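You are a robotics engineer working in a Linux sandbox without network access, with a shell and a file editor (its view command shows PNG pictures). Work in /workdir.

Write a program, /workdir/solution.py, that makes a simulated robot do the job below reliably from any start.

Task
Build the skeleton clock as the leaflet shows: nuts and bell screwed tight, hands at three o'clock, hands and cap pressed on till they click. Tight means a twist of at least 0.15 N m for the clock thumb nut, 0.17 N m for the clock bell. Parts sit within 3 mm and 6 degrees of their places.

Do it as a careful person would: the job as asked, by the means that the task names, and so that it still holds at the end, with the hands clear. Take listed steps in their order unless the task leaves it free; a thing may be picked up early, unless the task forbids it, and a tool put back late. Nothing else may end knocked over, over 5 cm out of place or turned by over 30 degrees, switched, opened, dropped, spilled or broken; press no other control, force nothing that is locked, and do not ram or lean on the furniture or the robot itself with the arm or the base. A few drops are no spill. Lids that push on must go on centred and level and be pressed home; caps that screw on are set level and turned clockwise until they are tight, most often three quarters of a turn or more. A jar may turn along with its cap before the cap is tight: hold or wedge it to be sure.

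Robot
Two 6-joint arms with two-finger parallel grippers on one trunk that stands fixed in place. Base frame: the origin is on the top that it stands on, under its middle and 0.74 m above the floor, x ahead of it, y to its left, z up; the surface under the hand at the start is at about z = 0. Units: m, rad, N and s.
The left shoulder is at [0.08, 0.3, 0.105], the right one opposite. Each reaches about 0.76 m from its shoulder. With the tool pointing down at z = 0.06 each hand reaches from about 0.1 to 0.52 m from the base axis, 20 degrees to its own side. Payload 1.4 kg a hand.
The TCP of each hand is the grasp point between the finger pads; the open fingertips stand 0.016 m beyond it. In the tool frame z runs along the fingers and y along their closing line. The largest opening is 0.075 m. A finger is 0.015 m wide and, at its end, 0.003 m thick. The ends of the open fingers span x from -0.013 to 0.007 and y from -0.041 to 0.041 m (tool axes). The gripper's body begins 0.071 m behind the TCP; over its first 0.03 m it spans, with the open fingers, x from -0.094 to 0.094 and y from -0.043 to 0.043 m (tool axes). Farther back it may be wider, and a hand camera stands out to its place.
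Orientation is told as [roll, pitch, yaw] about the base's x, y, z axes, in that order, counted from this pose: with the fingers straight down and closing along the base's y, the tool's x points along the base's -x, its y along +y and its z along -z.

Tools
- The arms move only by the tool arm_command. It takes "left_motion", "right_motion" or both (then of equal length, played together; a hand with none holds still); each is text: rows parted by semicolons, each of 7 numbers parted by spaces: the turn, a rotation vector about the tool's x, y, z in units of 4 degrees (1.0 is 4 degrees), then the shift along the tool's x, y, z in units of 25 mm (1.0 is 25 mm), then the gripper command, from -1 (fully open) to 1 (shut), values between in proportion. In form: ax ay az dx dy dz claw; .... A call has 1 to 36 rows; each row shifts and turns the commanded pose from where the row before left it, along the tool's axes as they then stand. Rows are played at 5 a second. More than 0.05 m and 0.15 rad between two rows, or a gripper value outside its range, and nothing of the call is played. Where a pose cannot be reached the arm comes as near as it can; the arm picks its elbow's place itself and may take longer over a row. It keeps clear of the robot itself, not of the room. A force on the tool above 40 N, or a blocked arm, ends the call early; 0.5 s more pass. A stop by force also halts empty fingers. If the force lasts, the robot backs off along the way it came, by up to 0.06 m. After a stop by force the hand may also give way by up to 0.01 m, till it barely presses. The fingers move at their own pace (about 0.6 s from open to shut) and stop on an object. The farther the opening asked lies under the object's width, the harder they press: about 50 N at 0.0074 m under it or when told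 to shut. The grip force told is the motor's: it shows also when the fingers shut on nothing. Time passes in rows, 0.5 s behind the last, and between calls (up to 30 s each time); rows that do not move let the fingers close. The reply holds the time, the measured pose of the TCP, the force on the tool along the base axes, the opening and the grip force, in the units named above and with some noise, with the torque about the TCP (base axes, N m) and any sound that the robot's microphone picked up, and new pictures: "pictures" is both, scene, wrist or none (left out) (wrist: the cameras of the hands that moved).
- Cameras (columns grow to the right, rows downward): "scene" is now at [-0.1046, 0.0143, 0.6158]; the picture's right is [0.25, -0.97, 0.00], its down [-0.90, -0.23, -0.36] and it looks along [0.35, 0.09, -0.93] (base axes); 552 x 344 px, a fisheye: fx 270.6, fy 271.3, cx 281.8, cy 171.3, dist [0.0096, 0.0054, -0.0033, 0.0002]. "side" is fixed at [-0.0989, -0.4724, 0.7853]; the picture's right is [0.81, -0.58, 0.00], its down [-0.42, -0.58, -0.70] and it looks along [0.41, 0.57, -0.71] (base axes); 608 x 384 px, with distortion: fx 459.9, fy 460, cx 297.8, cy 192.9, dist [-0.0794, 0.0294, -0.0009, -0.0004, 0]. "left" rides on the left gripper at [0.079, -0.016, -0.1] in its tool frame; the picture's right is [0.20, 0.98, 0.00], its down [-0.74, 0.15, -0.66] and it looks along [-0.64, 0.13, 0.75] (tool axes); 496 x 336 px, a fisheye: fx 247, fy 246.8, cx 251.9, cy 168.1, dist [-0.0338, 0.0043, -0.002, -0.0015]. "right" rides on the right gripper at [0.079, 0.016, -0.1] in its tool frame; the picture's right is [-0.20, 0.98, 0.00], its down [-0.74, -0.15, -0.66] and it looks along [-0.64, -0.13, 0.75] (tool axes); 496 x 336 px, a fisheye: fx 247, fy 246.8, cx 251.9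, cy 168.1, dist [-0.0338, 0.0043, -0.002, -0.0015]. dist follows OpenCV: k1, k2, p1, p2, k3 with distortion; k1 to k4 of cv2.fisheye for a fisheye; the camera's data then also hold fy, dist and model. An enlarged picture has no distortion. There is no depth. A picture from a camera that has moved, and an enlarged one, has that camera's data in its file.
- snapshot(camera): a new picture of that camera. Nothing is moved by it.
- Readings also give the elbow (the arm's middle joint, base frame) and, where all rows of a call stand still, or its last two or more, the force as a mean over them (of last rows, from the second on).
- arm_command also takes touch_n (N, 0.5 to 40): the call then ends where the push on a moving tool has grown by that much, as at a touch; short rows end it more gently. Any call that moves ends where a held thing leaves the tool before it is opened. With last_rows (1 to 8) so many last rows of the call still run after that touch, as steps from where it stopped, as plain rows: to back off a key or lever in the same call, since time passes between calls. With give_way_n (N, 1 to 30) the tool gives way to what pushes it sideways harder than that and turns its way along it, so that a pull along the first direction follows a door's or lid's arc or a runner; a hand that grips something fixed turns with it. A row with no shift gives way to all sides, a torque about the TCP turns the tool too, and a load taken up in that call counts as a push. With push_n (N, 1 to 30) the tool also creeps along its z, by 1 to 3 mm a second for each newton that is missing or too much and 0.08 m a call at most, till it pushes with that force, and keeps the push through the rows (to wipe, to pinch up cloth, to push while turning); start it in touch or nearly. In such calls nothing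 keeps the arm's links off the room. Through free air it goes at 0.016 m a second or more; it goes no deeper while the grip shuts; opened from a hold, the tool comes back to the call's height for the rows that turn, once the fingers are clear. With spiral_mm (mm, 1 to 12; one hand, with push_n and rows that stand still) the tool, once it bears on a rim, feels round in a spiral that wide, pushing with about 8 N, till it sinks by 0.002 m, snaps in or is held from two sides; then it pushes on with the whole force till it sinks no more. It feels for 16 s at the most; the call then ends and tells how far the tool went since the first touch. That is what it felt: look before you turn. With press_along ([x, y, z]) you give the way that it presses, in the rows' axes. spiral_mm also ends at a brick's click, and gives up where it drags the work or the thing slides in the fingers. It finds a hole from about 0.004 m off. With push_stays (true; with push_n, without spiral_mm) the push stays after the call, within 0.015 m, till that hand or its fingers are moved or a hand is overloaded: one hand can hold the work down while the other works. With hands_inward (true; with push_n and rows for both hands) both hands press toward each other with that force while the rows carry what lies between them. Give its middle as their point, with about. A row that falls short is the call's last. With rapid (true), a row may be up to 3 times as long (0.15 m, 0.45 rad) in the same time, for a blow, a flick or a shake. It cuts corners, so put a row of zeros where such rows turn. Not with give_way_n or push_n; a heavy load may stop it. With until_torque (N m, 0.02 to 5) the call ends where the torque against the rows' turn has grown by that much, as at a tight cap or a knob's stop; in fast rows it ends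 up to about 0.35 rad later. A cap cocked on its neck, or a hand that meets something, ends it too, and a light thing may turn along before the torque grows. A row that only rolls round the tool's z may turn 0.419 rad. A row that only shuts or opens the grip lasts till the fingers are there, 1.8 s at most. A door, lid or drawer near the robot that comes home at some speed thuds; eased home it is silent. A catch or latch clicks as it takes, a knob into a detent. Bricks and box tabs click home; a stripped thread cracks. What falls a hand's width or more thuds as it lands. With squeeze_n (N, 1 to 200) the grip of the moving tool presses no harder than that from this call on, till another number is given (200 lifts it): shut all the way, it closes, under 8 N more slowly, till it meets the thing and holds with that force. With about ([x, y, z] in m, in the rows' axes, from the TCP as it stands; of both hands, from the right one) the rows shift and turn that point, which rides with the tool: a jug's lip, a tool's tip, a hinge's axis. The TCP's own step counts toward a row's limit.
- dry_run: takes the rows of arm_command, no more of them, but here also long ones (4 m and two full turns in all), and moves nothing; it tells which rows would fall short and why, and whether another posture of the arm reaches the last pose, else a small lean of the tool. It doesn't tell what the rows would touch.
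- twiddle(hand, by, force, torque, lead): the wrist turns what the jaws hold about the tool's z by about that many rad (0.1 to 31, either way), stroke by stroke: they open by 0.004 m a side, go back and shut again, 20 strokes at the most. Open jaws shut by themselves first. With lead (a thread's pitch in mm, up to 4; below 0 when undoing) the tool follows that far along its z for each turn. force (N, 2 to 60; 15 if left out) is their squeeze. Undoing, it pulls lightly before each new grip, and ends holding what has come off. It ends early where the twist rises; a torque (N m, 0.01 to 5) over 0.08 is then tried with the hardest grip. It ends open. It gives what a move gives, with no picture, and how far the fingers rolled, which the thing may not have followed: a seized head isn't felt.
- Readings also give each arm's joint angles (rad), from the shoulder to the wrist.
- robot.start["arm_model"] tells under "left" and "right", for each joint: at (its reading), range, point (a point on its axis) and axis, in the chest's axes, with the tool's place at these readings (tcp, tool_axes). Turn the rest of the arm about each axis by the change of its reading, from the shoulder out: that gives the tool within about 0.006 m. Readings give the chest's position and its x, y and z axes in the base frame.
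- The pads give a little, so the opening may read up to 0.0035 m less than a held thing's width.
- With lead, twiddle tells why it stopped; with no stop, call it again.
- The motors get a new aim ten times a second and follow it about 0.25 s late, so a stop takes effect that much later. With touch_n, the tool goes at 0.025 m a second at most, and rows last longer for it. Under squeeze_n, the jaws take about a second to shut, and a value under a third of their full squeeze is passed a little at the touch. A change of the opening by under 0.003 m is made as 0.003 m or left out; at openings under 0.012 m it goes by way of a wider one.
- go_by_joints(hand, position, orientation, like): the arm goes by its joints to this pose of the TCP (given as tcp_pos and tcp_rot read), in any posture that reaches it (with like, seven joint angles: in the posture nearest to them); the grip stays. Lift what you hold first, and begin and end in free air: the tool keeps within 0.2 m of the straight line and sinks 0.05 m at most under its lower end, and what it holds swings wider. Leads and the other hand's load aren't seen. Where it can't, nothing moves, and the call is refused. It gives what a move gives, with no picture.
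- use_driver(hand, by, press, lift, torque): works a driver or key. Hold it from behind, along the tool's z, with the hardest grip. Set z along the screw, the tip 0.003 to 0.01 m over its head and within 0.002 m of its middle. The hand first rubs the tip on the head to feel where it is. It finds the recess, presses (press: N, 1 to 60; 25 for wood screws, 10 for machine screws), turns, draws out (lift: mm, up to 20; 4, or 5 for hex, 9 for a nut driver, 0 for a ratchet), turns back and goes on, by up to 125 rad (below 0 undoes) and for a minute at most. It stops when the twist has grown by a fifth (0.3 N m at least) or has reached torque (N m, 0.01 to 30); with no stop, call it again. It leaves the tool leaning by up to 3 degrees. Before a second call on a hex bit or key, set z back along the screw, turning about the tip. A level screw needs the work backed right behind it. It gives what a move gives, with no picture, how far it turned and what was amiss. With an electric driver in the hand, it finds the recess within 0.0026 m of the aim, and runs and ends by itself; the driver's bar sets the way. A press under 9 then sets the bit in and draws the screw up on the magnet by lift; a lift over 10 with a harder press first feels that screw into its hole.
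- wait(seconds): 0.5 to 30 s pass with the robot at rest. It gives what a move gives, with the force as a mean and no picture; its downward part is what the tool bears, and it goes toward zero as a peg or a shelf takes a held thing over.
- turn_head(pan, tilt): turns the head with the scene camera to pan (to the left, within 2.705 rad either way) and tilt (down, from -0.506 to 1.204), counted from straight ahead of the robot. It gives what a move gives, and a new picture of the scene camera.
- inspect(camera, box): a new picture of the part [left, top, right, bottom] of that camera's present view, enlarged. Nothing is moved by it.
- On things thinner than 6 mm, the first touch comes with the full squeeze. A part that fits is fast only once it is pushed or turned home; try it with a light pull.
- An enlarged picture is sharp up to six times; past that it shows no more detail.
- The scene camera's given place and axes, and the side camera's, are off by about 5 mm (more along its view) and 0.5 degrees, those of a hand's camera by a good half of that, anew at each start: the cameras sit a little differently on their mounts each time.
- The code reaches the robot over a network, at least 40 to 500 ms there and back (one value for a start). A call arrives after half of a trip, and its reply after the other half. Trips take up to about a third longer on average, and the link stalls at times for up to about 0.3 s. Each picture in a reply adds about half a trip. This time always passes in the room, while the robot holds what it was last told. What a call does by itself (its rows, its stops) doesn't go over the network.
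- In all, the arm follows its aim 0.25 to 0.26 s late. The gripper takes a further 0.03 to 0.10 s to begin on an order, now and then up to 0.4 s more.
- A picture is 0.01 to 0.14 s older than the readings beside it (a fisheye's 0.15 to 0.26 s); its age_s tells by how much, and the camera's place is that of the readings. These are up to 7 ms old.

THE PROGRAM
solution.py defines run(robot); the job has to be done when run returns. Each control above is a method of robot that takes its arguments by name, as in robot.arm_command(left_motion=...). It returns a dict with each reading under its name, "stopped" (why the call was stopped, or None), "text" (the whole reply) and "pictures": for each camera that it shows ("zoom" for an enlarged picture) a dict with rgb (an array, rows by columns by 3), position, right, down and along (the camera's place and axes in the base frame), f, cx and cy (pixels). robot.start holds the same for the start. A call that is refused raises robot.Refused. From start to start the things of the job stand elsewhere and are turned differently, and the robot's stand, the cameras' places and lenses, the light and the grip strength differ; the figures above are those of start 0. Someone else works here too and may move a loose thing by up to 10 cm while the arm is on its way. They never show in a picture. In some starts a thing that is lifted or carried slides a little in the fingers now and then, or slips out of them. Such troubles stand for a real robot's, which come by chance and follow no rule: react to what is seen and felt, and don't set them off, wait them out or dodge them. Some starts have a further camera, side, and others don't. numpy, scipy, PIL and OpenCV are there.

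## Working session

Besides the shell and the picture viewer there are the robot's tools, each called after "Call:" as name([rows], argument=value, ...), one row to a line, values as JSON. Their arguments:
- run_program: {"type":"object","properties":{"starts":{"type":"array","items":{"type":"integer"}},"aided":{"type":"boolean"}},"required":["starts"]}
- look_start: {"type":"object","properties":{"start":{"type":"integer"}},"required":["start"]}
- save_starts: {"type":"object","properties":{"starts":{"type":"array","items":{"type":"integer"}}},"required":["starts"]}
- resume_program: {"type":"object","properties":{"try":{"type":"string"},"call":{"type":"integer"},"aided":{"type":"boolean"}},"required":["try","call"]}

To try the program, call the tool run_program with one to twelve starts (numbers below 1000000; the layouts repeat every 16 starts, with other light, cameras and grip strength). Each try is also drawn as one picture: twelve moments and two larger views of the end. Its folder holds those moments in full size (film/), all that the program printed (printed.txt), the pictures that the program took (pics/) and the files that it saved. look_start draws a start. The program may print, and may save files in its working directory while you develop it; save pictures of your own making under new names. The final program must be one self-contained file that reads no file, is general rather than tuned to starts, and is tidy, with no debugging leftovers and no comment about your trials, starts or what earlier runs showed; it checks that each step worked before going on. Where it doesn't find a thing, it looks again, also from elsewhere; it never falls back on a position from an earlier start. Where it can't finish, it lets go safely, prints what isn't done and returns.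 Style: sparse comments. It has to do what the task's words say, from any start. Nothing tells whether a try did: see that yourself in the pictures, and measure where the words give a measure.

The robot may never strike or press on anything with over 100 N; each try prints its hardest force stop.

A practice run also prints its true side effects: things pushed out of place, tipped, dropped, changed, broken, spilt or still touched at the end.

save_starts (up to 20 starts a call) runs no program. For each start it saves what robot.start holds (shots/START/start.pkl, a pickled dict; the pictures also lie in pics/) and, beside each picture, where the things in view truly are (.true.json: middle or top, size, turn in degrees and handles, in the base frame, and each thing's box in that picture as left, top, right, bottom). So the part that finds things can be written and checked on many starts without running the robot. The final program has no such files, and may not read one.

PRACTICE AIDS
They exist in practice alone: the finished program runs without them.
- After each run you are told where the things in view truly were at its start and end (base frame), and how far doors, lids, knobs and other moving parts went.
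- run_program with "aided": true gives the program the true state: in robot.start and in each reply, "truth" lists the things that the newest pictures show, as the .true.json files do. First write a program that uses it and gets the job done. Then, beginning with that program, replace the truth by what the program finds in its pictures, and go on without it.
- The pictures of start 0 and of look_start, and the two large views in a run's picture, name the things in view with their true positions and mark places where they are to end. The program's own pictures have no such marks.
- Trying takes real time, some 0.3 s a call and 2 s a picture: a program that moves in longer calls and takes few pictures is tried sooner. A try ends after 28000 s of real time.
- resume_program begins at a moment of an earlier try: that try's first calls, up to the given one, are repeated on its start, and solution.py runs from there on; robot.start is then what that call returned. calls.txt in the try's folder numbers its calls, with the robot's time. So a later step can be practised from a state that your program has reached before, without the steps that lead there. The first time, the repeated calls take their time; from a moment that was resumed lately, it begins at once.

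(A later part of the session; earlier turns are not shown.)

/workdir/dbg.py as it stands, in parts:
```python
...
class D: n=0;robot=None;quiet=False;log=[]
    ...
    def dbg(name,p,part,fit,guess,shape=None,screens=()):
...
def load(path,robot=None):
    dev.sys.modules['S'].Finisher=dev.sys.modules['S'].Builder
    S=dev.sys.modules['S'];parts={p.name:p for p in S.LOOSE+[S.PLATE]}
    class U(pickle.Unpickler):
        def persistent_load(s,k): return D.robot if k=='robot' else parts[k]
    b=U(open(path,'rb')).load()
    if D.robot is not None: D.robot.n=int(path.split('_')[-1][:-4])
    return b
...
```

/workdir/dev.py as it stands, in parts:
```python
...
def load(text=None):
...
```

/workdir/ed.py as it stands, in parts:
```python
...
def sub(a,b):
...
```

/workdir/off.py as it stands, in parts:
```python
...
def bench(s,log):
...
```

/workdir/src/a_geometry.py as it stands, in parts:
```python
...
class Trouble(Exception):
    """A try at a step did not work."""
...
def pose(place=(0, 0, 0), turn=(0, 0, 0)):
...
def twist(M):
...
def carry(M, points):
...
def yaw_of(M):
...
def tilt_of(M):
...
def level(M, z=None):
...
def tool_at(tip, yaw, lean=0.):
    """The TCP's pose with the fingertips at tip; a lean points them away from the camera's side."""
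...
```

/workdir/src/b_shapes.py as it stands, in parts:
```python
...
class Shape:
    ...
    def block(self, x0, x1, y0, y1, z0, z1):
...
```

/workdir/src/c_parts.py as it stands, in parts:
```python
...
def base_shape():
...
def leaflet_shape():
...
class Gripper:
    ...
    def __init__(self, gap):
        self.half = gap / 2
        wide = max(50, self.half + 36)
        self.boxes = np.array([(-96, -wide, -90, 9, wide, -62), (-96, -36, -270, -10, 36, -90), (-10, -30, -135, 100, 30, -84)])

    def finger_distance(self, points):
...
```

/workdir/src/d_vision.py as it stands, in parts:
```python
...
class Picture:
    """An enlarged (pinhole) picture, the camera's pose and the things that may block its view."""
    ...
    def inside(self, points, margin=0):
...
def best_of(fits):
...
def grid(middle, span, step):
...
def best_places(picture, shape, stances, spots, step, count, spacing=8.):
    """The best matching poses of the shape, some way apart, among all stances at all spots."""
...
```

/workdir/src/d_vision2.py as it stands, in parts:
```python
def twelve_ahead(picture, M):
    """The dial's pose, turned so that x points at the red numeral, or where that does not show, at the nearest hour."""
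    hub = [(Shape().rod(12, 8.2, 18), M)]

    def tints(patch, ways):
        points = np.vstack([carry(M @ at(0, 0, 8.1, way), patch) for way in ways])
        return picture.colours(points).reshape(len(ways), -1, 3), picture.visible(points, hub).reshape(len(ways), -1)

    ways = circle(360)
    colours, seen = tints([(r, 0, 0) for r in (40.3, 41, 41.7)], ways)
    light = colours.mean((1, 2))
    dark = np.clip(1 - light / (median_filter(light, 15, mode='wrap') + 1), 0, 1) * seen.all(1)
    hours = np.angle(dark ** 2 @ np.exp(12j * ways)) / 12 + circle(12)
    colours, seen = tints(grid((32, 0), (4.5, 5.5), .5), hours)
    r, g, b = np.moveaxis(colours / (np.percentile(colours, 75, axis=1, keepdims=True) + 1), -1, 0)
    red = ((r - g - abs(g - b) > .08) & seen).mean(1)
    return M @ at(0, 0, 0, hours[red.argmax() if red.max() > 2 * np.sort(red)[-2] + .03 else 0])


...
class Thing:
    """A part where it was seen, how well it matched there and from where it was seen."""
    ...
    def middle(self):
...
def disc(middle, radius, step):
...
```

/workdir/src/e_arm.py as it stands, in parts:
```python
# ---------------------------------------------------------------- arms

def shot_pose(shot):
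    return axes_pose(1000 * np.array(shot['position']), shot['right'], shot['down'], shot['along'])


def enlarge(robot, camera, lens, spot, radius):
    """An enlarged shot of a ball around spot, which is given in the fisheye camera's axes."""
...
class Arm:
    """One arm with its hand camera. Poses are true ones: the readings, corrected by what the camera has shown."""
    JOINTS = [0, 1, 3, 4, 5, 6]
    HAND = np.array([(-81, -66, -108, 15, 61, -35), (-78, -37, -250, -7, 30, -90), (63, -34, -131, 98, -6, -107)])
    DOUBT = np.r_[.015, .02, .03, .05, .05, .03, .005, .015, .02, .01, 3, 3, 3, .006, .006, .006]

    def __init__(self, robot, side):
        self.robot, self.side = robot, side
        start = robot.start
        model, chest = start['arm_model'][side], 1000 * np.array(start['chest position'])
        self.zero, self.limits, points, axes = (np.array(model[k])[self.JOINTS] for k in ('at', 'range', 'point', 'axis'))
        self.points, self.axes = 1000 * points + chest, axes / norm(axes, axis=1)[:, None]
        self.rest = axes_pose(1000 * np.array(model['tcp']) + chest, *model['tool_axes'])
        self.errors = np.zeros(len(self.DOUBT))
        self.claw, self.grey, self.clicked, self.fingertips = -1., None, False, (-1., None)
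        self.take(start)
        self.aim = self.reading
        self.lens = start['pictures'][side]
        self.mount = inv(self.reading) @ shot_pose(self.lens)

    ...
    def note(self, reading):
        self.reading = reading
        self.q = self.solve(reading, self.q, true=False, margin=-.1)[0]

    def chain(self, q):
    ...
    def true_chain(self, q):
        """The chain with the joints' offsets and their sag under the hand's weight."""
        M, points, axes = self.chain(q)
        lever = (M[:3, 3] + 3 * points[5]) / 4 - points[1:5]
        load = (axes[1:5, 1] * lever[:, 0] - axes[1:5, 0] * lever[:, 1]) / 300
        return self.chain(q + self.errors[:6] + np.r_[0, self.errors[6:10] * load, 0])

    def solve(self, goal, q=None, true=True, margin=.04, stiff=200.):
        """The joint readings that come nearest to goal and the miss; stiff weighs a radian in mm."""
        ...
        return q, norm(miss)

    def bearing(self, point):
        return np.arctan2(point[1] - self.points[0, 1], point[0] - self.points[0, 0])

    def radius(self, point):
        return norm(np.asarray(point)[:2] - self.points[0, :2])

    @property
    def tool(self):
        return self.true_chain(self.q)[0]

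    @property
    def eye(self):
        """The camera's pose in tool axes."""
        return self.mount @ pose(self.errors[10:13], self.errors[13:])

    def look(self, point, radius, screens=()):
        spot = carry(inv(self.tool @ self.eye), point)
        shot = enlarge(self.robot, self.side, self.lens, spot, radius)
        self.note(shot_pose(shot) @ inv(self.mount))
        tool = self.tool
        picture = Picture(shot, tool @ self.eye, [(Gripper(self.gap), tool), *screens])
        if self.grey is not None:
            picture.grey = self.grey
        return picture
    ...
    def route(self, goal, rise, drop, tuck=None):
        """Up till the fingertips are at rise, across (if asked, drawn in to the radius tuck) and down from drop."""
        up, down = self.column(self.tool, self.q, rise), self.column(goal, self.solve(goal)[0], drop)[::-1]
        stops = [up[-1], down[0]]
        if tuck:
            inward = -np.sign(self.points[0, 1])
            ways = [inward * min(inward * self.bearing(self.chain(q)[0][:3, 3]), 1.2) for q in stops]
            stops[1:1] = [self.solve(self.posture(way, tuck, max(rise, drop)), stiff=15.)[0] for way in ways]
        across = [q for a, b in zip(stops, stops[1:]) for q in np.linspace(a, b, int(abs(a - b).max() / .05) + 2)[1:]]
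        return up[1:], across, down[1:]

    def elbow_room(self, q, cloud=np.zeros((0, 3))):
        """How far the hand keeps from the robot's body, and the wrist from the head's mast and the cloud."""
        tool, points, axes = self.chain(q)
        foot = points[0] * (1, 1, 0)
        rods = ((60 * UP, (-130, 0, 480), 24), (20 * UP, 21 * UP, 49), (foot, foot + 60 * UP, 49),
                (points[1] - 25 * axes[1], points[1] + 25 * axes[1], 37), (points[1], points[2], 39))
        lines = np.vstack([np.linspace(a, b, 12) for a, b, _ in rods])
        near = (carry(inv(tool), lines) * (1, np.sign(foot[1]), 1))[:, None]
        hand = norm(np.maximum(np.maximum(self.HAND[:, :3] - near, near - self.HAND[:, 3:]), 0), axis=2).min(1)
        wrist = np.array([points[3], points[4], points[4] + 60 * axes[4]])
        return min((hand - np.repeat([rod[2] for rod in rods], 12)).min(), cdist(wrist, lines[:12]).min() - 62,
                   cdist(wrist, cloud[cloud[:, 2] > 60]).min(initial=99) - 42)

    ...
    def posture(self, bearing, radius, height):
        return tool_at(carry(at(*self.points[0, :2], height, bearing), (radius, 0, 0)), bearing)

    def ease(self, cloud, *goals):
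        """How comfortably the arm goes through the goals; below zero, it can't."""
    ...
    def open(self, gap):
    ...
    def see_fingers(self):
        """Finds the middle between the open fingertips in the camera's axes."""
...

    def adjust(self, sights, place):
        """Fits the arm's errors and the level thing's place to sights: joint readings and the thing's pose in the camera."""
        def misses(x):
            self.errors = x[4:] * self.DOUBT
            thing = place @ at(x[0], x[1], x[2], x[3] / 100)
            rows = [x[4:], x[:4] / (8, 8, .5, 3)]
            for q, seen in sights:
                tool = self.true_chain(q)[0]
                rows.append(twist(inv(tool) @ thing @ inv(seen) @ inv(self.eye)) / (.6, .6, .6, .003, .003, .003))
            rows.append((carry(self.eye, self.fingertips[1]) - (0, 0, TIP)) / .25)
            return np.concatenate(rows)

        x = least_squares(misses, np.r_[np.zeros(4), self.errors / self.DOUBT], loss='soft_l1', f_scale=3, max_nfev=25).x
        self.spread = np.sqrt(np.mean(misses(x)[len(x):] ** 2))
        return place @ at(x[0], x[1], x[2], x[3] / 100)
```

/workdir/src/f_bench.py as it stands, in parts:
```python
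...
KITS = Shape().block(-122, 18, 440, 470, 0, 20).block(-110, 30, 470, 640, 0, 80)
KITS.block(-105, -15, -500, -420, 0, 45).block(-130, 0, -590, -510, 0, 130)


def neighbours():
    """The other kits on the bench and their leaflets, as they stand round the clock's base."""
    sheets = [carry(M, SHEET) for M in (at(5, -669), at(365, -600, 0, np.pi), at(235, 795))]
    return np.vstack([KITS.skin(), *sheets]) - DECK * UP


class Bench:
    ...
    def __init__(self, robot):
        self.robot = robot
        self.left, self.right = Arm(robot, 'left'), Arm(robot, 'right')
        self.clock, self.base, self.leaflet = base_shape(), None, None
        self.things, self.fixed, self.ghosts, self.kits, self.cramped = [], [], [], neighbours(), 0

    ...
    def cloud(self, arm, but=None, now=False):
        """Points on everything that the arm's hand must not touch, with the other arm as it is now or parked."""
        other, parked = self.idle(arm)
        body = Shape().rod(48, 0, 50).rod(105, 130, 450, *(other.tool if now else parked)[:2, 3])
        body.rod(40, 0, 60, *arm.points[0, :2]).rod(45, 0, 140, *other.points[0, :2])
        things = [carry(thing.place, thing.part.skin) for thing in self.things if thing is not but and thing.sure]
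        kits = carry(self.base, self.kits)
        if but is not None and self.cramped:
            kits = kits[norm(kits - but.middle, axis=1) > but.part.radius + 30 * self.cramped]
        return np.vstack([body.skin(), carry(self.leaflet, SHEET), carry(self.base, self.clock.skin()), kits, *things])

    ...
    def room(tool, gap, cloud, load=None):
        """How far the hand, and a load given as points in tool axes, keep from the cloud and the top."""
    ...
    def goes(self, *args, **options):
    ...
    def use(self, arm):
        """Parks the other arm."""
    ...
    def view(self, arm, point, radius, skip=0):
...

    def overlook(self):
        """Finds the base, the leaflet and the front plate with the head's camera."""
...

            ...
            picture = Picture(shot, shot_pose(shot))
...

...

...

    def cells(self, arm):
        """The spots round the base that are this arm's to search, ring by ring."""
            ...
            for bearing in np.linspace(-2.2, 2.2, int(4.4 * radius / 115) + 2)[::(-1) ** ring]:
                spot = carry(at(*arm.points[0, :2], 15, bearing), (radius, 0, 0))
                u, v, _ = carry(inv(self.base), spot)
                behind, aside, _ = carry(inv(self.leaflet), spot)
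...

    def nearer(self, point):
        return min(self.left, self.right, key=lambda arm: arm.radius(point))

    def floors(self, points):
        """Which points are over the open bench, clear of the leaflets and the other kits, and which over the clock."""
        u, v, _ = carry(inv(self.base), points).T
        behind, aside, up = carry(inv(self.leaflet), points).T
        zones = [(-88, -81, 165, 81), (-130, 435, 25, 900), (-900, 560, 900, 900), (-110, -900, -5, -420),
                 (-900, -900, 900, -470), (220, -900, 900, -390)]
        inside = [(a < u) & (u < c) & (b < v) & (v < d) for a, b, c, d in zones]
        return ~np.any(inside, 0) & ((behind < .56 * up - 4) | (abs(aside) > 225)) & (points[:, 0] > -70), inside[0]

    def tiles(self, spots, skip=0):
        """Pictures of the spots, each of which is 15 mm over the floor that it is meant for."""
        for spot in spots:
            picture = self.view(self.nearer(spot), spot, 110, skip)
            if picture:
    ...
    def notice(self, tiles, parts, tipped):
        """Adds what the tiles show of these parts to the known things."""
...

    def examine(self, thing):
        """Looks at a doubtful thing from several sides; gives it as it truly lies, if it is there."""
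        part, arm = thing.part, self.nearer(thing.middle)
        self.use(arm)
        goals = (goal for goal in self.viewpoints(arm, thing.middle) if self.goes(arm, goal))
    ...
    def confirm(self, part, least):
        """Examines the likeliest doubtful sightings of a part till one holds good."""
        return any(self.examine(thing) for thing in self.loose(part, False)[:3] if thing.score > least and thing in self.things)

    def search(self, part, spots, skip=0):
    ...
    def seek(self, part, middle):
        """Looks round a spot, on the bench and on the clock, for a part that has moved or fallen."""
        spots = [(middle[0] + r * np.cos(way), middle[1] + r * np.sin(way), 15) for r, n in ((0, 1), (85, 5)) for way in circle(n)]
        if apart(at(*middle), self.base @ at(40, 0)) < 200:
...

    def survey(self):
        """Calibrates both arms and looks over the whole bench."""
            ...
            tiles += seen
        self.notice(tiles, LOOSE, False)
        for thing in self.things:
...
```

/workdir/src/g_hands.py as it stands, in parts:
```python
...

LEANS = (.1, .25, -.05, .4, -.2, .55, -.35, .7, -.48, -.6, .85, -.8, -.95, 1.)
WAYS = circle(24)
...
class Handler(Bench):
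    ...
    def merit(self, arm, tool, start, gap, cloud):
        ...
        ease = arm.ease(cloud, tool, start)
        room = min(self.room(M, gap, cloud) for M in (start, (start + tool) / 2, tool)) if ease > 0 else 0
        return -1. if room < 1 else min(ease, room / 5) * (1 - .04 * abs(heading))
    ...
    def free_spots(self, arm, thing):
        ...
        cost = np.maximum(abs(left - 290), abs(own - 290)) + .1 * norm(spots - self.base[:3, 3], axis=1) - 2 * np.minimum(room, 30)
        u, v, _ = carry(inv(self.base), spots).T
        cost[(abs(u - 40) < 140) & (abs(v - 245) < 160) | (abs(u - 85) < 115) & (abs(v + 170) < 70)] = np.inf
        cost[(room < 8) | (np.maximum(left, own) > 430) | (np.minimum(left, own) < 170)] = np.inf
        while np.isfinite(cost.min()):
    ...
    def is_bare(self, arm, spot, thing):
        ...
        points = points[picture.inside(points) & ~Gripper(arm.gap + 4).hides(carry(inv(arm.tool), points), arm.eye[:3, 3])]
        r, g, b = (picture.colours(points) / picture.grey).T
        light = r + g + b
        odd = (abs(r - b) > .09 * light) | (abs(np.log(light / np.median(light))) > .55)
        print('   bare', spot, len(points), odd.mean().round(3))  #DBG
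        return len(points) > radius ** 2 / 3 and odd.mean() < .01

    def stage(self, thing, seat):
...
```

```bash
cd /workdir; cat rep.py ed.py; for s in 48 53; do echo == $s; grep -E "turned|tighten|checkpoint|Trying" runs/041_start$s/out.txt | awk '{ if ($2=="turned") {printf "T%s/%s%s ", $4, $(NF>18?18:18), ""; n=split($0,a,"gap "); printf "[%s] ", substr(a[2],1,18)} else if ($2=="tighten") {n=split($0,a,"M \\["); split(a[2],b,"\\]"); split(b[1],c," "); printf "t%s ", c[3]} else print "\n" substr($0,1,60)}' | cut -c1-900 | sed -n 20,60p; done
```

```text
"""compact report of a run: python rep.py 038 [start]"""
import sys,glob,re
for d in sorted(glob.glob(f'/workdir/runs/{sys.argv[1]}_start{sys.argv[2] if len(sys.argv)>2 else "*"}')):
    try: L=open(d+'/out.txt').read().split('\n')
    except FileNotFoundError: continue
    print('#####',d.split('/')[-1],len(L),'lines');out=[];last='';ck=''
    for l in L:
        if l.startswith('== checkpoint'): ck=l.split()[2];last=l
        elif l.startswith(('Trying','Searching','NOT','BUILT','S.','While','Not','Stop','Trace','The ')) or 'Error' in l or 'EVENT' in l and ' snap ' not in l or 'STOP' in l:
            out.append(f'{ck}: '+re.sub(' +',' ',l.replace('Trying again: ',''))[:110])
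    n=int(sys.argv[3]) if len(sys.argv)>3 else 14
    print('\n'.join(out if len(out)<=n else out[:n-4]+['...%d more'%(len(out)-n)]+out[-4:]));print(last)
import glob
def sub(a,b):
    fs=[f for f in glob.glob('/workdir/src/*.py') if a in open(f).read()]
    assert len(fs)==1 and open(fs[0]).read().count(a)==1,(fs,a)
    s=open(fs[0]).read();open(fs[0],'w').write(s.replace(a,b))
== 48
Trying again: something is in the way by the pillar.

Trying again: stopped in row 4 (left hand): the force on the

Trying again: stopped in row 3 (left hand): the force on the

Trying again: stopped in row 3 (left hand): the force on the

== checkpoint 09 484 t=776 cpu=98

== checkpoint 10 526 t=830 cpu=103

Trying again: the thumb nut lies otherwise than it seemed.

Trying again: the thumb nut lies otherwise than it seemed.

Trying again: the thumb nut lies otherwise than it seemed.

Trying again: the thumb nut lies otherwise than it seemed.

Trying again: the thumb nut lies otherwise than it seemed.

Trying again: the thumb nut lies otherwise than it seemed.

Trying again: the thumb nut lies otherwise than it seemed.

Trying again: the thumb nut lies otherwise than it seemed.

Trying again: the thumb nut lies otherwise than it seemed.

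Trying again: the thumb nut lies otherwise than it seemed.

Trying again: the thumb nut lies otherwise than it seemed.

Trying again: the thumb nut lies otherwise than it seemed.
T78.4/[-0.02 [22.6 ] T78.8/[-0.08 [22.9 ] T77.4/[0.00 [22.4 ] T77.1/[-0.14 [23.0 ] T76.6/[-0.11 [22.4 ] T75.9/[-0.07 [22.9 ] T76.0/[0.07 [22.6 ] T75.3/[0.03 [22.7 ] T75.0/[-0.07 [22.6 ] T74.3/[-0.05 [22.4 ] T73.4/[-0.06 [23.0 ] T72.7/[0.07 [22.6 stopped in ro] t0.04 t0.30 t0.31 T73.0/[-0.11 [22.6 stopped in ro] t0.11 t0.34 t0.38 t0.37 
== checkpoint 11 829 t=1550 cpu=155

Trying again: the thumb nut lies otherwise than it seemed.

Trying again: the thumb nut lies otherwise than it seemed.
== 53
== checkpoint 08 413 t=665 cpu=90

== checkpoint 09 443 t=708 cpu=93

== checkpoint 10 481 t=755 cpu=97
T78.7/[-0.12 [22.3 ] T78.9/[-0.01 [23.0 ] T78.1/[-0.12 [22.3 ] T77.9/[-0.10 [23.0 ] T77.4/[-0.09 [22.5 ] T76.8/[0.02 [22.5 stopped in ro] t-0.01 t0.20 t0.29 t0.30 t0.38 t0.37 T76.2/[-0.01 [0.0 ] t0.08 t0.06 t0.09 t0.10 t0.10 t0.06 t0.05 t0.08 t0.05 t0.01 t0.05 t0.05 T76.2/[-0.09 [22.1 stopped in ro] t-0.07 t0.18 t0.29 t0.31 t0.42 t0.30 t0.45 t0.44 T75.8/[-0.09 [22.5 stopped in ro] t0.06 t0.18 t0.43 t0.45 
== checkpoint 11 616 t=1013 cpu=105
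T77.2/[-0.09 [22.8 ] T77.1/[-0.04 [22.8 ] T76.4/[-0.11 [22.5 ] T75.5/[-0.14 [23.0 ] T75.0/[-0.09 [22.3 ] T74.5/[-0.04 [22.5 stopped in ro] t0.00 t0.28 t0.32 t0.41 T73.9/[0.00 [22.5 stopped in ro] t0.08 t0.27 t0.33 t0.35 t0.39 t0.40 T74.7/[-0.02 [22.5 stopped in ro] t0.13 t0.32 t0.37 t0.40 
== checkpoint 12 733 t=1256 cpu=117
T79.0/[-0.06 [23.0 ] T78.3/[-0.01 [22.5 ] T77.7/[-0.20 [22.5 ] T77.3/[-0.19 [23.0 ] T76.9/[-0.15 [22.3 ] T76.2/[-0.17 [23.0 ] T76.3/[-0.06 [22.5 ] T75.3/[-0.12 [22.5 ] T74.7/[-0.09 [23.0 ] T74.3/[-0.19 [22.5 ] T73.7/[0.00 [22.5 stopped in ro] t0.03 t0.21 t0.20 t0.15 t0.18 t0.21 t0.22 t0.22 t0.16 t0.20 t0.24 t0.27 T73.7/[-0.15 [22.3 stopped in ro] t0.11 t0.26 t0.33 t0.31 
== checkpoint 13 871 t=1588 cpu=127
T77.0/[-0.09 [22.8 ] T76.3/[-0.10 [22.8 ] T75.7/[0.06 [22.3 ] T75.0/[-0.05 [23.0 ] T74.5/[-0.11 [22.3 ] T74.2/[-0.06 [23.0 ] T74.0/[-0.11 [22.5 ] T73.2/[0.02 [22.8 ] T72.9/[-0.01 [22.8 ] T72.3/[-0.08 [22.3 ] T71.7/[0.00 [22.5 stopped in ro] t0.08 t0.16 t0.20 t0.23 t0.30 t0.27 t0.25 t0.27 t0.27 t0.32 t0.32 
== checkpoint 14 1003 t=1906 cpu=140

Trying again: a pose is out of reach.

Trying again: the clock does not show where it was.
T47.4/[0.03 [15.4 ] T47.5/[-0.03 [15.2 ] T47.0/[-0.10 [15.4 ] T46.8/[-0.20 [15.4 ] T46.2/[0.00 [15.2 ] T45.3/[-0.07 [15.4 stopped in ro] t-0.03 t0.21 t0.28 t0.31 t0.31 t0.31 t0.36 t0.40 
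== checkpoint 15 1136 t=2184 cpu=168

== checkpoint 16 1195 t=2288 cpu=189

== checkpoint 17 1594 t=3012 cpu=380

Trying again: there is no way to take the minute hand.

Trying again: there is no way to take the minute hand.

Trying again: there is no way to take the minute hand.

Trying again: there is no way to take the minute hand.
```

```bash
cd /workdir; cat > /tmp/g.py <<'E'
import dev,dbg,glob,numpy as np
S=dev.load()
for s in (48,51,53,57):
    f=sorted(glob.glob(f'runs/041_start{s}/ck_*.pkl'))
    b=dbg.load(f[0]); print(s,b.left.grey,b.right.grey,b.base[:3,3].round(1),np.degrees(S.yaw_of(b.base)).round(2), b.left.limits[2])
    print('  ',b.left.errors.round(3)); print('  ',b.right.errors.round(3))
    for x in f[1:]:
        b=dbg.load(x)
    print('  grasp',[k for k in b.left.reply if 'grasp' in k])
E
PYTHONPATH=. python /tmp/g.py; grep -h -o "left_grasp_force: [0-9.]*" runs/041_start48/*.txt | sort | uniq -c | sort -rn | head -3; ls runs/041_start48 | grep -v jpg | head -50
```

```text
calls.txt
ck_00_144.pkl
ck_01_185.pkl
ck_02_226.pkl
ck_03_260.pkl
ck_04_292.pkl
ck_05_331.pkl
ck_06_362.pkl
ck_07_394.pkl
ck_08_430.pkl
ck_09_484.pkl
ck_10_526.pkl
ck_11_829.pkl
ck_12_1058.pkl
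ck_13_1233.pkl
ck_14_1393.pkl
ck_15_1823.pkl
ck_16_1908.pkl
ck_17_2038.pkl
ck_18_2135.pkl
ck_19_2218.pkl
film
film.png
fits.pkl
out.txt
pics
printed.txt
solution.pyTraceback (most recent call last):
  File "/tmp/g.py", line 1, in <module>
    import dev,dbg,glob,numpy as np
  File "/workdir/dev.py", line 1, in <module>
    import sys,glob,pickle,types,numpy as np,cv2
ModuleNotFoundError: No module named 'cv2'
```

```bash
cd /workdir; python /tmp/g.py; sed -n 1,5p runs/041_start48/calls.txt | cut -c1-200; cat harness.py | head -60
```

```text
48 [140.39 120.69 100.33] [121.76 116.36 107.51] [281.8 129.5  25.1] -0.33 [0.03 3.05]
   [-0.   -0.01  0.02  0.04 -0.01 -0.01  0.    0.    0.03  0.    4.16 -0.84 -1.97 -0.01 -0.    0.  ]
   [-0.   -0.01  0.   -0.01 -0.01 -0.01  0.    0.    0.   -0.    1.08  0.67  0.03 -0.   -0.   -0.  ]
  grasp ['left_grasp_force', 'right_grasp_force']
51 [117.96 100.14  78.64] [87.11 82.71 74.68] [296.3 124.6  25. ] -0.55 [0.03 3.05]
   [-0.   -0.01  0.   -0.01 -0.04  0.06  0.    0.    0.02  0.01  0.75  0.99  3.42 -0.    0.    0.  ]
   [-0.   -0.01 -0.01  0.01  0.02 -0.04  0.    0.    0.02  0.01  1.17 -1.81 -1.54  0.   -0.   -0.  ]
  grasp ['left_grasp_force', 'right_grasp_force']
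53 [124.38 108.33  78.29] [111.76 102.69  93.78] [308.4 126.9  25.1] -0.87 [0.03 3.05]
   [ 0.   -0.    0.   -0.06 -0.05 -0.03  0.    0.    0.01  0.01  1.48 -0.98 -0.48 -0.   -0.    0.  ]
   [-0.   -0.01 -0.   -0.02  0.04  0.01  0.   -0.    0.01  0.    2.5  -1.03  0.57 -0.   -0.   -0.  ]
  grasp ['left_grasp_force', 'right_grasp_force']
57 [110.73  94.65  73.36] [141.61 132.4  118.45] [313.9 129.1  25.3] 0.35 [0.03 3.05]
   [ 0.   -0.01  0.   -0.09  0.01  0.09  0.    0.    0.01  0.   -2.06  2.25  9.81 -0.   -0.    0.  ]
   [-0.   -0.    0.01 -0.05  0.02 -0.06  0.   -0.    0.01 -0.   -2.6  -2.47 -5.96 -0.01  0.01  0.  ]
  grasp ['left_grasp_force', 'right_grasp_force']
1 1.5 s turn_head
2 1.7 s inspect
3 2.2 s inspect
4 2.5 s inspect
5 6.4 s arm_command
import dev,pickle,numpy as np,cv2,time,os
class Rec:
    """wraps the robot: counts calls, prints sounds, stops and (aided) true changes"""
    def __init__(s,robot,verbose=True): s._r=robot;s.start=robot.start;s.Refused=robot.Refused;s.n=0;s.verbose=verbose;s.T=[];s.track(robot.start)
    def track(s,r):
        hands=[1000*np.array(r[k+'_tcp_pos']) for k in('left','right') if r.get(k+'_grasp_force',0)>5] if 'left_tcp_pos' in r else getattr(s,'hands',[])
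        s.hands=hands;now=[t for t in r.get('truth') or [] if 'centre' in t]
        for t in now: t['c']=1000*np.array(t['centre'])
        fresh=[]
        for t in now:
            o=[o for o in s.T if o['name']==t['name'] and np.linalg.norm(o['c']-t['c'])<3.5 and abs(o.get('tilt',0)-t.get('tilt',0))<6]
            if not o: fresh.append(t)
        for t in fresh:
            if any(np.linalg.norm(h-t['c'])<55 for h in hands): continue
            same=[o for o in s.T if o['name']==t['name']]
            if len(same)>=(4 if 'pillar' in t['name'] or 'nut' in t['name'] else 1): print('   TRUE',s.n,t['name'][-12:],t['c'].round().astype(int),'tilt',t.get('tilt'),'yaw',t.get('yaw'))
            s.T.append(t)
    def __getattr__(s,k):
        if k.startswith('_'): raise AttributeError(k)
        f=getattr(s._r,k)
        def g(**a):
            r=f(**a);s.n+=1
            if k!='dry_run': s.track(r)
            st=r.get('stopped') or ''
            if r.get('heard') or 'left the tool' in st or 'passed its limit' in st or 'blocked' in st:
                h='left' if 'left_motion' in a else 'right'
                print('   EVENT',s.n,r.get('heard'),st[:80],(1000*np.array(r.get(h+'_tcp_pos',[0]))).round())
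            return r
        return g
LOG=[]
def keep(tag,pic,**k):
    LOG.append(dict(tag=tag,shot=pic.shot,camera=pic.camera,**k))
def patch(S):
    o=S.Picture.__init__
    def init(s,shot,*a,**k): o(s,shot,*a,**k);s.shot=shot
    S.Picture.__init__=init
def save(): pickle.dump(LOG,open('log.pkl','wb'))
```

```bash
cd /workdir; cp -r src src_041; cat > /tmp/e1.py <<'E'
from ed import sub
# --- arm frames
sub("DOUBT = np.r_[.015, .02, .03, .05, .05, .03, .005, .015, .02, .01, 3, 3, 3, .006, .006, .006]",
    "DOUBT = np.r_[.025, .02, .03, .05, .05, .03, .005, .015, .02, .01, 3, 3, 5, .006, .006, .006, 14, 14, 5]")
sub("""        self.points, self.axes = 1000 * points + chest,""","""        self.limits[2, 0] = STRETCHED
        self.points, self.axes = 1000 * points + chest,""")
sub("""# ---------------------------------------------------------------- arms
""","""# ---------------------------------------------------------------- arms

STRETCHED = .68  # With a straighter elbow the force readings mean nothing.

""")
sub("true=False, margin=-.1)","true=False, margin=-1.)")
sub('''"""The chain with the joints' offsets and their sag under the hand's weight."""''','''"""The chain with the joints' offsets, their sag under the hand's weight and the shift of the arm's foot."""''')
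sub("""        return self.chain(q + self.errors[:6] + np.r_[0, self.errors[6:10] * load, 0])
""","""        M, points, axes = self.chain(q + self.errors[:6] + np.r_[0, self.errors[6:10] * load, 0])
        return at(*self.errors[16:]) @ M, points + self.errors[16:], axes
""")
sub("""    def bearing(self, point):
        return np.arctan2(point[1] - self.points[0, 1], point[0] - self.points[0, 0])

    def radius(self, point):
        return norm(np.asarray(point)[:2] - self.points[0, :2])
""","""    @property
    def foot(self):
        return self.points[0, :2] + self.errors[16:18]

    def bearing(self, point):
        return np.arctan2(*(point[:2] - self.foot)[::-1])

    def radius(self, point):
        return norm(point[:2] - self.foot)
""")
sub("pose(self.errors[10:13], self.errors[13:])","pose(self.errors[10:13], self.errors[13:16])")
sub("inward = -np.sign(self.points[0, 1])","inward = -np.sign(self.foot[1])")
sub("cdist(wrist, cloud[cloud[:, 2] > 60])","cdist(wrist + self.errors[16:], cloud[cloud[:, 2] > 60])")
sub("tool_at(carry(at(*self.points[0, :2], height, bearing)","tool_at(carry(at(*self.foot, height, bearing)")
sub("body.rod(40, 0, 60, *arm.points[0, :2]).rod(45, 0, 140, *other.points[0, :2])","body.rod(40, 0, 60, *arm.foot).rod(45, 0, 140, *other.foot)")
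sub("carry(at(*arm.points[0, :2], 15, bearing)","carry(at(*arm.foot, 15, bearing)")
s=open('src/e_arm.py').read()
i=s.index("    def adjust(self, sights, place):")
s=s[:i]+'''    def adjust(self, sights, place):
        """Fits the arm's errors to sights of a thing at place, each of joint readings and the thing's pose in the camera."""
        def misses(x):
            self.errors = x * self.DOUBT
            rows = [x, (carry(self.eye, self.fingertips[1]) - TIP * UP) / .25]
            for q, seen in sights:
                rows.append(twist(inv(self.true_chain(q)[0]) @ place @ inv(self.eye @ seen)) / (.6, .6, .6, .003, .003, .003))
            return np.concatenate(rows)

        x = least_squares(misses, self.errors / self.DOUBT, loss='soft_l1', f_scale=3, max_nfev=25).x
        return np.sqrt(np.mean(misses(x)[len(x):] ** 2))


'''
open('src/e_arm.py','w').write(s)
E
python /tmp/e1.py; grep -n "points\[0" src/*.py; tail -c 200 src/d_vision2.py | cat -A | tail -4
```

```text
src/e_arm.py:97:        return self.points[0, :2] + self.errors[16:18]
src/e_arm.py:229:        foot = points[0] * (1, 1, 0)
            kept.append(thing)$
    return kept$
$
$
```

```bash
cd /workdir; cat q2.py q4.py q5.py truth.py
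```

```text
import dev,dbg,glob,time,numpy as np,sys
S=dev.load()
from itertools import islice
def get(st):
    b=dbg.load(sorted(glob.glob(f'runs/038_start{st}/ck_00*'))[0])
    b.fixed,b.ghosts,b.cramped=[],[],0
    b.clock=S.base_shape()
    b.things=[S.Thing(t.part,t.place,t.score) for t in b.things if t.score>.6]
    return b
def lean(M): return np.arctan2(-M[2,0],-M[2,2])
if __name__=='__main__':
    b=get(32);th=b.loose(S.CAP)[0]
    for arm in b.left,b.right:
        cloud=b.cloud(arm,th);rows=[]
        for g in S.grips(th,S.CAP.waists):
            tool=th.place@g.grasp;start=S.backed(tool,S.clearance(tool,th)+12)
            q,miss=arm.solve(tool)
            h=S.wrap(S.heading_of(tool)-arm.bearing(tool[:3,3]))
            if miss<.5 and abs(h)<2.3: rows.append((round(arm.ease(cloud,tool,start),2),round(lean(tool),2),round(h,2),round(b.room(tool,26,cloud),1),round(b.room(start,26,cloud),1),round(arm.elbow_room(q,cloud)),q.round(2)))
        print(arm.side);[print(r) for r in sorted(rows,key=lambda r:-r[0])[:12]]
    b=get(35);th=[t for t in b.loose(S.PILLAR) if S.tilt_of(t.place)>1][0];arm=b.left;cloud=b.cloud(arm,th)
    print(th.place.round(2))
    spot=next(b.free_spots(arm,th))
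    for g in S.grips(th,S.PILLAR.waists):
        tool=th.place@g.grasp;m=b.merit(arm,tool,S.backed(tool,S.clearance(tool,th)+12),30,cloud)
        R=g.restings(spot,lambda g:1)
        print(S.PILLAR.waists.index(g.waist),'%.2f h%.2f m%.2f'%(lean(tool),S.wrap(S.heading_of(tool)-arm.bearing(tool[:3,3])),m),[('%.2f'%w,'%.0f'%np.degrees(f.args[0])) for w,_,f in R[:3]])
from q2 import *
b=get(32);b.things=[]
for part,xy in (S.PILLAR,(138,287)),(S.ESCAPE,(150,295)),(S.COPPER,(158,318)),(S.NUT,(113,-223)),(S.CAP,(123,-254)),(S.NUT,(76,13)),(S.NUT,(37,88)),(S.NUT,(59,-71)),(S.NUT,(57,79)),(S.ESCAPE,(132,377)),(S.BARREL,(145,300)),(S.BELL,(145,300)),(S.DIAL,(160,-290)),(S.MINUTE,(140,-300)):
    th=S.Thing(part,S.at(*xy));b.things=[th]
    seat,rise=[(s[1],s[2]) for s in S.steps() if s[0] is part][0]
    m,g,goal=b.plan(b.left,th,[o for g in S.grips(th,[part.waist]) for o in g.seatings(b.base@seat)],rise+12)
    def d(arm,g):
        if not g: return ''
        t=th.place@g.grasp;return 'lean %.2f h %.2f er %.0f'%(lean(t),S.wrap(S.heading_of(t)-arm.bearing(t[:3,3])),arm.elbow_room(arm.solve(t)[0]))
    print(part.name,xy,'%.2f'%m,d(b.left,g),end=' || ')
    arm=b.nearer(th.middle);spot=next(b.free_spots(arm,th))
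    m,g,goal=b.plan(arm,th,[o for w in S.grips(th,part.waists) for o in w.restings(spot,lambda g:1)],15);print(arm.side,'%.2f'%m,d(arm,g))
from q2 import *
for ck,part in ('041_start57/ck_09_471',S.PLATE),('041_start51/ck_06_370',S.PILLAR):
    b=dbg.load('runs/'+ck+'.pkl');dbg.things(b)
    for th in b.loose(part):
        print(part.name,th.middle,np.degrees(S.tilt_of(th.place)),th.heights.min(),np.degrees(S.yaw_of(th.place)))
        if part is S.PILLAR and S.tilt_of(th.place)<.2: continue
        arm=b.left;cloud=b.cloud(arm,th);G=S.grips(th,part.waists);print(len(G))
        for g in G[:60]:
            tool=th.place@g.grasp;start=S.backed(tool,S.clearance(tool,th)+12);gap=g.waist.width+12
            near=S.carry(S.inv(tool),cloud);d=S.Gripper(gap).distance(near)
            print(part.waists.index(g.waist),'l%.2f h%.2f m%.2f e%.2f room %.0f %.0f low %.0f'%(lean(tool),S.wrap(S.heading_of(tool)-arm.bearing(tool[:3,3])),b.merit(arm,tool,start,gap,cloud),arm.ease(cloud,tool,start),b.room(tool,gap,cloud),b.room(start,gap,cloud),S.Gripper(gap).lowest(tool)),cloud[d.argmin()].round(),end=' | ') if abs(lean(tool))<.6 else 0
        print()
import json,glob,pickle
def truth(s):
    T={}
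    for f in glob.glob(f'/workdir/shots/{s}/pics/*.true.json'):
        for t in json.load(open(f))['things']:
            T[(t['name'],tuple(t['centre']))]=t
    return list(T.values())
```

```bash
cd /workdir; cat > /tmp/e2.py <<'E'
from ed import sub
s=open('src/f_bench.py').read()
def cut(s,a,b,new):
    i=s.index(a);j=s.index(b,i) if b else len(s);return s[:i]+new+s[j:]
s=cut(s,"    def overlook(self):","    def cells(self, arm):",'''    def overlook(self, shape, middle, span, radius, step, z, turn):
        """Where the head's camera sees a big level thing within span of middle and turned by up to turn."""
        lens = self.robot.turn_head(pan=.2, tilt=.85)['pictures']['scene']
        shot = enlarge(self.robot, 'scene', lens, carry(inv(shot_pose(lens)), middle), radius)
        picture = Picture(shot, shot_pose(shot))
        stances = [at(0, 0, z, yaw) for yaw in np.arange(-turn, turn + .01, .07)]
        places = best_places(picture, shape, stances, grid(middle, span, step), step, 4, 2.5 * step)
        if not places:
            raise Trouble('the head camera does not make out the kit')
        fit = best_of(Fit(shape, M, [picture], (10, 10, 3, .003, .003, .05), step) for _, M in places)
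        print('overlook %.2f' % fit.score, fit.pose[:3, 3].round(1), np.degrees(yaw_of(fit.pose)).round(2))  #DBG
        return level(fit.pose, z)

    def see_plate(self, middle, turn):
        """Finds the front plate, first from the head and then from close by; tells whether it is there."""
        self.use(self.right)
        self.use(self.left)
        place = self.overlook(PLATE.shape, middle, 110, 230, 5, 12, turn)
        picture = self.view(self.left, place[:3, 3], 150)
        fit = picture and fit_widely(picture, PLATE.shape, place, 15)
        dbg('plate', picture, PLATE, fit, place)  #DBG
        if not fit or fit.score < .5:
            return False
        place = level(fit.pose) if tilt_of(fit.pose) < .04 else fit.pose
        self.things = [thing for thing in self.things if thing.part is not PLATE] + [Thing(PLATE, place, fit.score)]
        return True

    def calibrate(self, arm, shape, place):
        """Learns the arm's errors from views of a big thing at place; tells whether the views agree."""
        self.use(arm)
        arm.errors = 0 * arm.errors
        arm.see_fingers()
        sights, cloud, spread = [], self.cloud(arm), np.inf
        for x, y, turn, lean in ((0, 0, 0, .1), (0, 0, 1.1, 0), (-10, 20, -1.6, 0), (30, 0, -.8, .45), (-40, 0, .6, -.25),
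                                 (-10, 40, -.9, -.1), (50, 10, .7, .3), (0, -40, 1.5, .1), (-30, -20, -.3, .3)):
            heading = arm.bearing(place[:3, 3])
            goal = tool_at(carry(at(*place[:2, 3], 140, heading), (x, y, 0)), heading + turn, lean)
            goal = arm.true_chain(arm.solve(goal, stiff=15., margin=.08)[0])[0]
            if self.room(goal, arm.gap, cloud) < 18 or arm.ease(cloud, goal) < 0 or not self.goes(arm, goal):
                continue
            if arm.fingertips[0] < .87:
                arm.see_fingers()
            picture = arm.look(carry(place, (10, 0, 0)), 135)
            fit = fit_widely(picture, shape, place, 54 if len(sights) < 3 else 12)
            if fit.score > .5:
                sights.append((arm.q, inv(picture.camera) @ fit.pose))
                spread = arm.adjust(sights, place)
        print('calibrated', arm.side, len(sights), 'spread %.2f' % spread, 'tips %.2f' % arm.fingertips[0], (arm.errors / arm.DOUBT).round(1), arm.errors[16:].round(1))  #DBG
        return len(sights) > 3 and spread < 4

''')
s=cut(s,"    def nearer(self, point):","    def tiles(",'''    def nearer(self, point):
        """The arm to look at a point; the left one, which does the building, has the first choice."""
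        return self.left if self.left.radius(point) < max(400, self.right.radius(point)) else self.right

    def floors(self, points):
        """Which points are over the open bench, clear of the leaflets and the other kits, and which over the clock."""
        behind, aside, up = carry(inv(self.leaflet), points).T
        clock = within(carry(inv(self.base), points), [(-88, -81, 165, 81)])
        taken = clock | within(carry(inv(self.site), points), NEIGHBOURS)
        return ~taken & ((behind < .56 * up - 4) | (abs(aside) > 225)) & (points[:, 0] > -70), clock

    def on_top(self, points):
        """Which points are on the bench's own top."""
        return self.floors(points)[0] & ~within(carry(inv(self.site), points), RACKS)

''')
s=cut(s,"    def survey(self):","        self.notice(tiles, LOOSE, False)",'''    def see_clock(self):
        """Finds the base and the leaflet, and calibrates the left arm on the base."""
        for _ in range(3):
            self.base = self.site = self.overlook(self.clock, (320, 150, 25), (90, 170), 260, 5, DECK, .42)
            self.leaflet = self.overlook(leaflet_shape(), carry(self.base, (250, 0, 100)), (70, 160), 330, 8, 0, .14)
            if self.calibrate(self.left, self.clock, self.base):
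                break
            self.use(self.right)
        else:
            raise Trouble('the left camera does not make out the clock')
        pictures = list(filter(None, (self.view(self.left, carry(self.leaflet, (15, y, 25)), 130) for y in (190, -190))))
        fit = best_of(Fit(leaflet_shape(), self.leaflet, pictures, (12, 12, 1, .01, .02, .04), 4, start=self.leaflet @ at(*spot))
                      for spot in grid((0, 0), 10, 10))
        if fit.score > .6:
            self.leaflet = level(fit.pose, 0)

    def first_tiles(self, arm):
        """Pictures of the arm's share of the bench, from which it also learns how the top looks to its camera."""
        tiles, colours = list(self.tiles(self.cells(arm))), []
        for spot, picture in tiles:
            points = disc(spot, 100, 8)
            colours += list(picture.colours(points)[self.on_top(points) & picture.inside(points)])
        arm.grey = np.median(colours, 0)
        for _, picture in tiles:
            picture.grey = arm.grey
        return tiles

    def survey(self):
        """Calibrates both arms and looks over the whole bench."""
        self.see_clock()
        tiles = self.first_tiles(self.left)
        if not any(self.see_plate(carry(self.base, (90, -180, 0)), turn) and self.calibrate(self.right, PLATE.shape, self.loose(PLATE)[0].place)
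                   for turn in (.42, np.pi, np.pi)):
            raise Trouble('the front plate does not show')
        tiles += self.first_tiles(self.right)
''')
open('src/f_bench.py','w').write(s)
sub('''def neighbours():''','''def within(points, zones):
    u, v, _ = points.T
    return np.any([(a < u) & (u < c) & (b < v) & (v < d) for a, b, c, d in zones], 0)


def neighbours():''')
sub('''KITS.block(-105, -15, -500, -420, 0, 45).block(-130, 0, -590, -510, 0, 130)
''','''KITS.block(-105, -15, -500, -420, 0, 45).block(-130, 0, -590, -510, 0, 130)
NEIGHBOURS = [(-130, 435, 25, 900), (-900, 560, 900, 900), (-110, -900, -5, -420), (-900, -900, 900, -470), (220, -900, 900, -390)]
RACKS = [(-100, 85, 180, 405), (-30, -240, 200, -100)]
''')
sub("self.clock, self.base, self.leaflet = base_shape(), None, None","self.clock, self.base, self.site, self.leaflet = base_shape(), None, None, None")
sub("kits = carry(self.base, self.kits)","kits = carry(self.site, self.kits)")
sub("u, v, _ = carry(inv(self.base), spot)","u, v, _ = carry(inv(self.site), spot)")
sub("""        u, v, _ = carry(inv(self.base), spots).T
        cost[(abs(u - 40) < 140) & (abs(v - 245) < 160) | (abs(u - 85) < 115) & (abs(v + 170) < 70)] = np.inf
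        cost[(room < 8) |""","""        cost[~self.on_top(spots) | (room < 8) |""")
sub('''def twelve_ahead(picture, M):''','''def fit_widely(picture, shape, place, span, turn=.06):
    """The best fit of a big, nearly level thing within span of place."""
    stances = [at(0, 0, place[2, 3] + up, yaw_of(place) + by) for by in np.arange(-turn, turn + .01, .06) for up in (-10, 0, 10)]
    starts = [place] + [M for _, M in best_places(picture, shape, stances, grid(place[:2, 3], span, 3), 3, 3)]
    loose = 15, 15, 15, .08, .08, .08
    return Fit(shape, best_of(Fit(shape, M, [picture], loose, 5) for M in starts).pose, [picture], loose, 1)


def twelve_ahead(picture, M):''')
sub('''    def examine(self, thing):
        """Looks at a doubtful thing from several sides; gives it as it truly lies, if it is there."""
        part, arm = thing.part, self.nearer(thing.middle)
''','''    def examine(self, thing, arm=None):
        """Looks at a doubtful thing from several sides; gives it as it truly lies, if it is there."""
        part, arm = thing.part, arm or self.nearer(thing.middle)
        if part is PLATE:
            return self.see_plate(thing.middle, np.pi) and self.loose(PLATE)[0]
''')
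sub('''        spots = [(middle[0] + r * np.cos(way)''','''        if part is PLATE:
            return self.see_plate(middle, np.pi) or self.see_plate(carry(self.site, (90, -180, 0)), np.pi)
        spots = [(middle[0] + r * np.cos(way)''')
sub('''                self.examine(thing)
                raise Trouble(f'the {part.name} lies otherwise''','''                self.examine(thing, arm)
                raise Trouble(f'the {part.name} lies otherwise''')
sub('''            self.examine(thing)
            raise Trouble(f'the fingers missed''','''            self.examine(thing, arm)
            raise Trouble(f'the fingers missed''')
sub('''        r, g, b = (picture.colours(points) / picture.grey).T
        light = r + g + b
        odd = (abs(r - b) > .09 * light) | (abs(np.log(light / np.median(light))) > .55)
        print('   bare', spot, len(points), odd.mean().round(3))  #DBG
        return len(points) > radius ** 2 / 3 and odd.mean() < .01
''','''        if len(points) < radius ** 2 / 3:
            return False
        colours = picture.colours(points) + 1
        r, g, b = (colours / np.median(colours, 0)).T
        odd = (abs(r - b) > .09 * (r + g + b)) | (abs(np.log((r + g + b) / 3)) > .55)
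        print('   bare', spot, len(points), odd.mean().round(3))  #DBG
        return odd.mean() < .01
''')
sub("(-10, -30, -135, 100, 30, -84)])","\n                               (-10, -24, -135, 66, 24, -102), (66, -33, -135, 100, 33, -91)])")
sub("(-96, -36, -270, -10, 36, -90), \n","(-96, -36, -270, -10, 36, -90),\n")
sub("LEANS = (.1, .25, -.05, .4,","LEANS = (.1, .18, .25, .32, -.05, .4,")
sub("for M in (start, (start + tool) / 2, tool)) if ease > 0 else 0","for M in (start, (start + tool) / 2, tool)) + min(self.cramped, 4) if ease > 0 else 0")
E
python /tmp/e2.py; sed -i 's/^    if D.robot is not None: D.robot.n=/    for a in b.left,b.right:\n        a.errors=np.r_[a.errors,0,0,0][:19];a.limits[2,0]=S.STRETCHED\n    if getattr(b,"site",None) is None: b.site=b.base\n&/' dbg.py; python q5.py 2>&1 | cut -c1-1500 | head
```

```text
bel0.86(507,415) cap0.87(120,-227) dia0.89(468,-196) fro0.91(407,-48) hou0.85(204,-139) min0.90(219,-201) thu0.83(268,-17) thu0.82(90,-105) thu0.76(193,-31) thu0.75(143,34)
front plate [407.11 -48.33   8.94] 0.0 10.435179233120945 3.8403179263533054
28
0 l0.10 h2.43 m-1.00 e-1.00 room 28 31 low 84 [400.  66.  69.] | 0 l0.18 h2.43 m-1.00 e-1.00 room 38 50 low 83 [399.  72.  76.] | 0 l0.25 h2.43 m-1.00 e-1.00 room 47 47 low 82 [399.  72.  82.] | 0 l0.32 h2.43 m-1.00 e-1.00 room 44 42 low 79 [ 346. -241.  140.] | 0 l-0.05 h2.42 m-1.00 e-1.00 room 15 18 low 80 [403.  67.  69.] | 0 l0.40 h2.43 m-1.00 e-1.00 room 41 39 low 69 [ 468. -197.   19.] | 0 l-0.20 h2.42 m-1.00 e-1.00 room 4 8 low 65 [400.  66.  69.] | 0 l0.55 h2.43 m-1.00 e-1.00 room 22 34 low 49 [ 468. -191.   19.] | 0 l-0.35 h2.42 m-1.00 e-1.00 room -8 -7 low 49 [400.  66.  69.] | 0 l-0.48 h2.42 m-1.00 e-1.00 room -17 -14 low 34 [401.  77.  82.] | 0 l0.10 h-0.72 m-1.00 e-1.00 room 20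 36 low 84 [399.  77.  82.] | 0 l0.18 h-0.72 m-1.00 e-1.00 room 11 27 low 83 [397.  77.  82.] | 0 l0.25 h-0.72 m0.72 e0.74 room 4 20 low 82 [401.  77.  82.] | 0 l0.32 h-0.72 m-1.00 e1.00 room -3 13 low 79 [397.  77.  82.] | 0 l-0.05 h-0.72 m-1.00 e-1.00 room 38 50 low 80 [399.  72.  82.] | 0 l0.40 h-0.72 m-1.00 e1.00 room -10 6 low 69 [399.  77.  82.] | 0 l-0.20 h-0.71 m-1.00 e-1.00 room 41 37 low 65 [ 348. -245.  295.] | 0 l0.55 h-0.73 m-1.00 e1.00 room -14 -5 low 49 [400.  84.  69.] | 0 l-0.35 h-0.71 m-1.00 e-1.00 room 31 32 low 49 [ 423. -181.   10.] | 0 l-0.48 h-0.71 m-1.00 e-1.00 room 18 26 low 34 [ 453. -173.   10.] | 
bel0.72(604,386) cap0.93(140,-219) dia0.90(428,-265,8°) fro0.94(344,-55) hou0.89(201,-86) min0.85(324,-163) pil0.74(344,264,89°) pil0.87(441,246) pil0.79(345,343) thu0.91(115,-162) thu0.90(220,-35) thu0.90(228,-201) thu0.79(59,76)
pillar [441.97 246.5   20.48] 0.35403025328554505 -1.574643525512732 0.0005050481737536862
pillar [345.53 343.12  31.11] 0.2297937842008777 9.073104086254487 0.0002295486715044649
pillar [344.56 264.55   7.45] 89.70487971140611 -1.621243792958337 -0.598681696867898
72
0 l0.10 h1.75 m0.93 e1.00 room 11 12 low 80 [299. 125. 110.] | 0 l0.18 h1.76 m0.93 e1.00 room 11 11 low 79 [299. 125.  82.] | 0 l0.25 h1.76 m0.93 e1.00 room 11 11 low 77 [299. 125.  72.] | 0 l0.32 h1.76 m0.85 e0.92 room 6 11 low 74 [344. 116.  67.] | 0 l-0.05 h1.74 m0.93 e1.00 room 19 29 low 77 [346. 334.  53.] | 0 l0.40 h1.77 m-1.00 e0.70 room -2 11 low 63 [344. 116.  67.] | 0 l-0.20 h1.74 m0.93 e1.00 room 6 27 low 61 [355. 343.  53.] | 0 l0.55 h1.77 m-1.00 e0.25 room -12 5 low 43 [344. 116.  67.] | 0 l-0.35 h1.73 m-1.00 e1.00 room -5 11 low 44 [346. 352.  53.] | 0 l-0.48 h1.72 m-1.00 e1.00 room -14 6 low 29 [343. 352.  53.] | 0 l0.10 h1.76 m0.93 e1.00 room 7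 7 low 66 [296. 127. 110.] | 0 l0.18 h1.76 m-1.00 e1.00 room -3 -2 low 65 [296. 127. 110.] | 0 l-0.05 h1.75 m0.93 e1.00 room 22 25 low 62 [343. 334.  53.] | 0 l-0.20 h1.74 m-1.00 e1.00 room -1 29 low 48 [352. 337.  53.] | 0 l0.10 h-1.40 m-1.00 e0.76 room -9 11 low 66 [385. 179.  70.] | 0 l0.18 h-1.41 m-1.00 e0.77 room -7 22 low 65 [385. 179.  76.] | 0 l-0.05 h-1.39 m-1.00 e0.69 room -11 -6 low 62 [384. 181.  52.] | 0 l-0.20 h-1.39 m-1.00 e0.57 room -13 -9 low 48 [384. 177.  76.] | 0 l0.10 h-1.40 m-1.00 e1.00 room -12 17 low 80 [379. 179.  76.] | 0 l0.18 h-1.40 m-1.00 e1.00 room -11 28 low 79 [380. 181.  82.] | 0 l0.25 h-1.41 m0.51 e1.00 room 3 29 low 77 [382. 182.  82.] | 0 l0.32 h-1.41 m0.94 e1.00 room 18 29 low 74 [382. 182.  82.] | 0 l-0.05 h-1.39 m-1.00 e1.00 room -8 -4 low 77 [379. 179.  61.] | 0 l0.40 h-1.42 m0.94 
```

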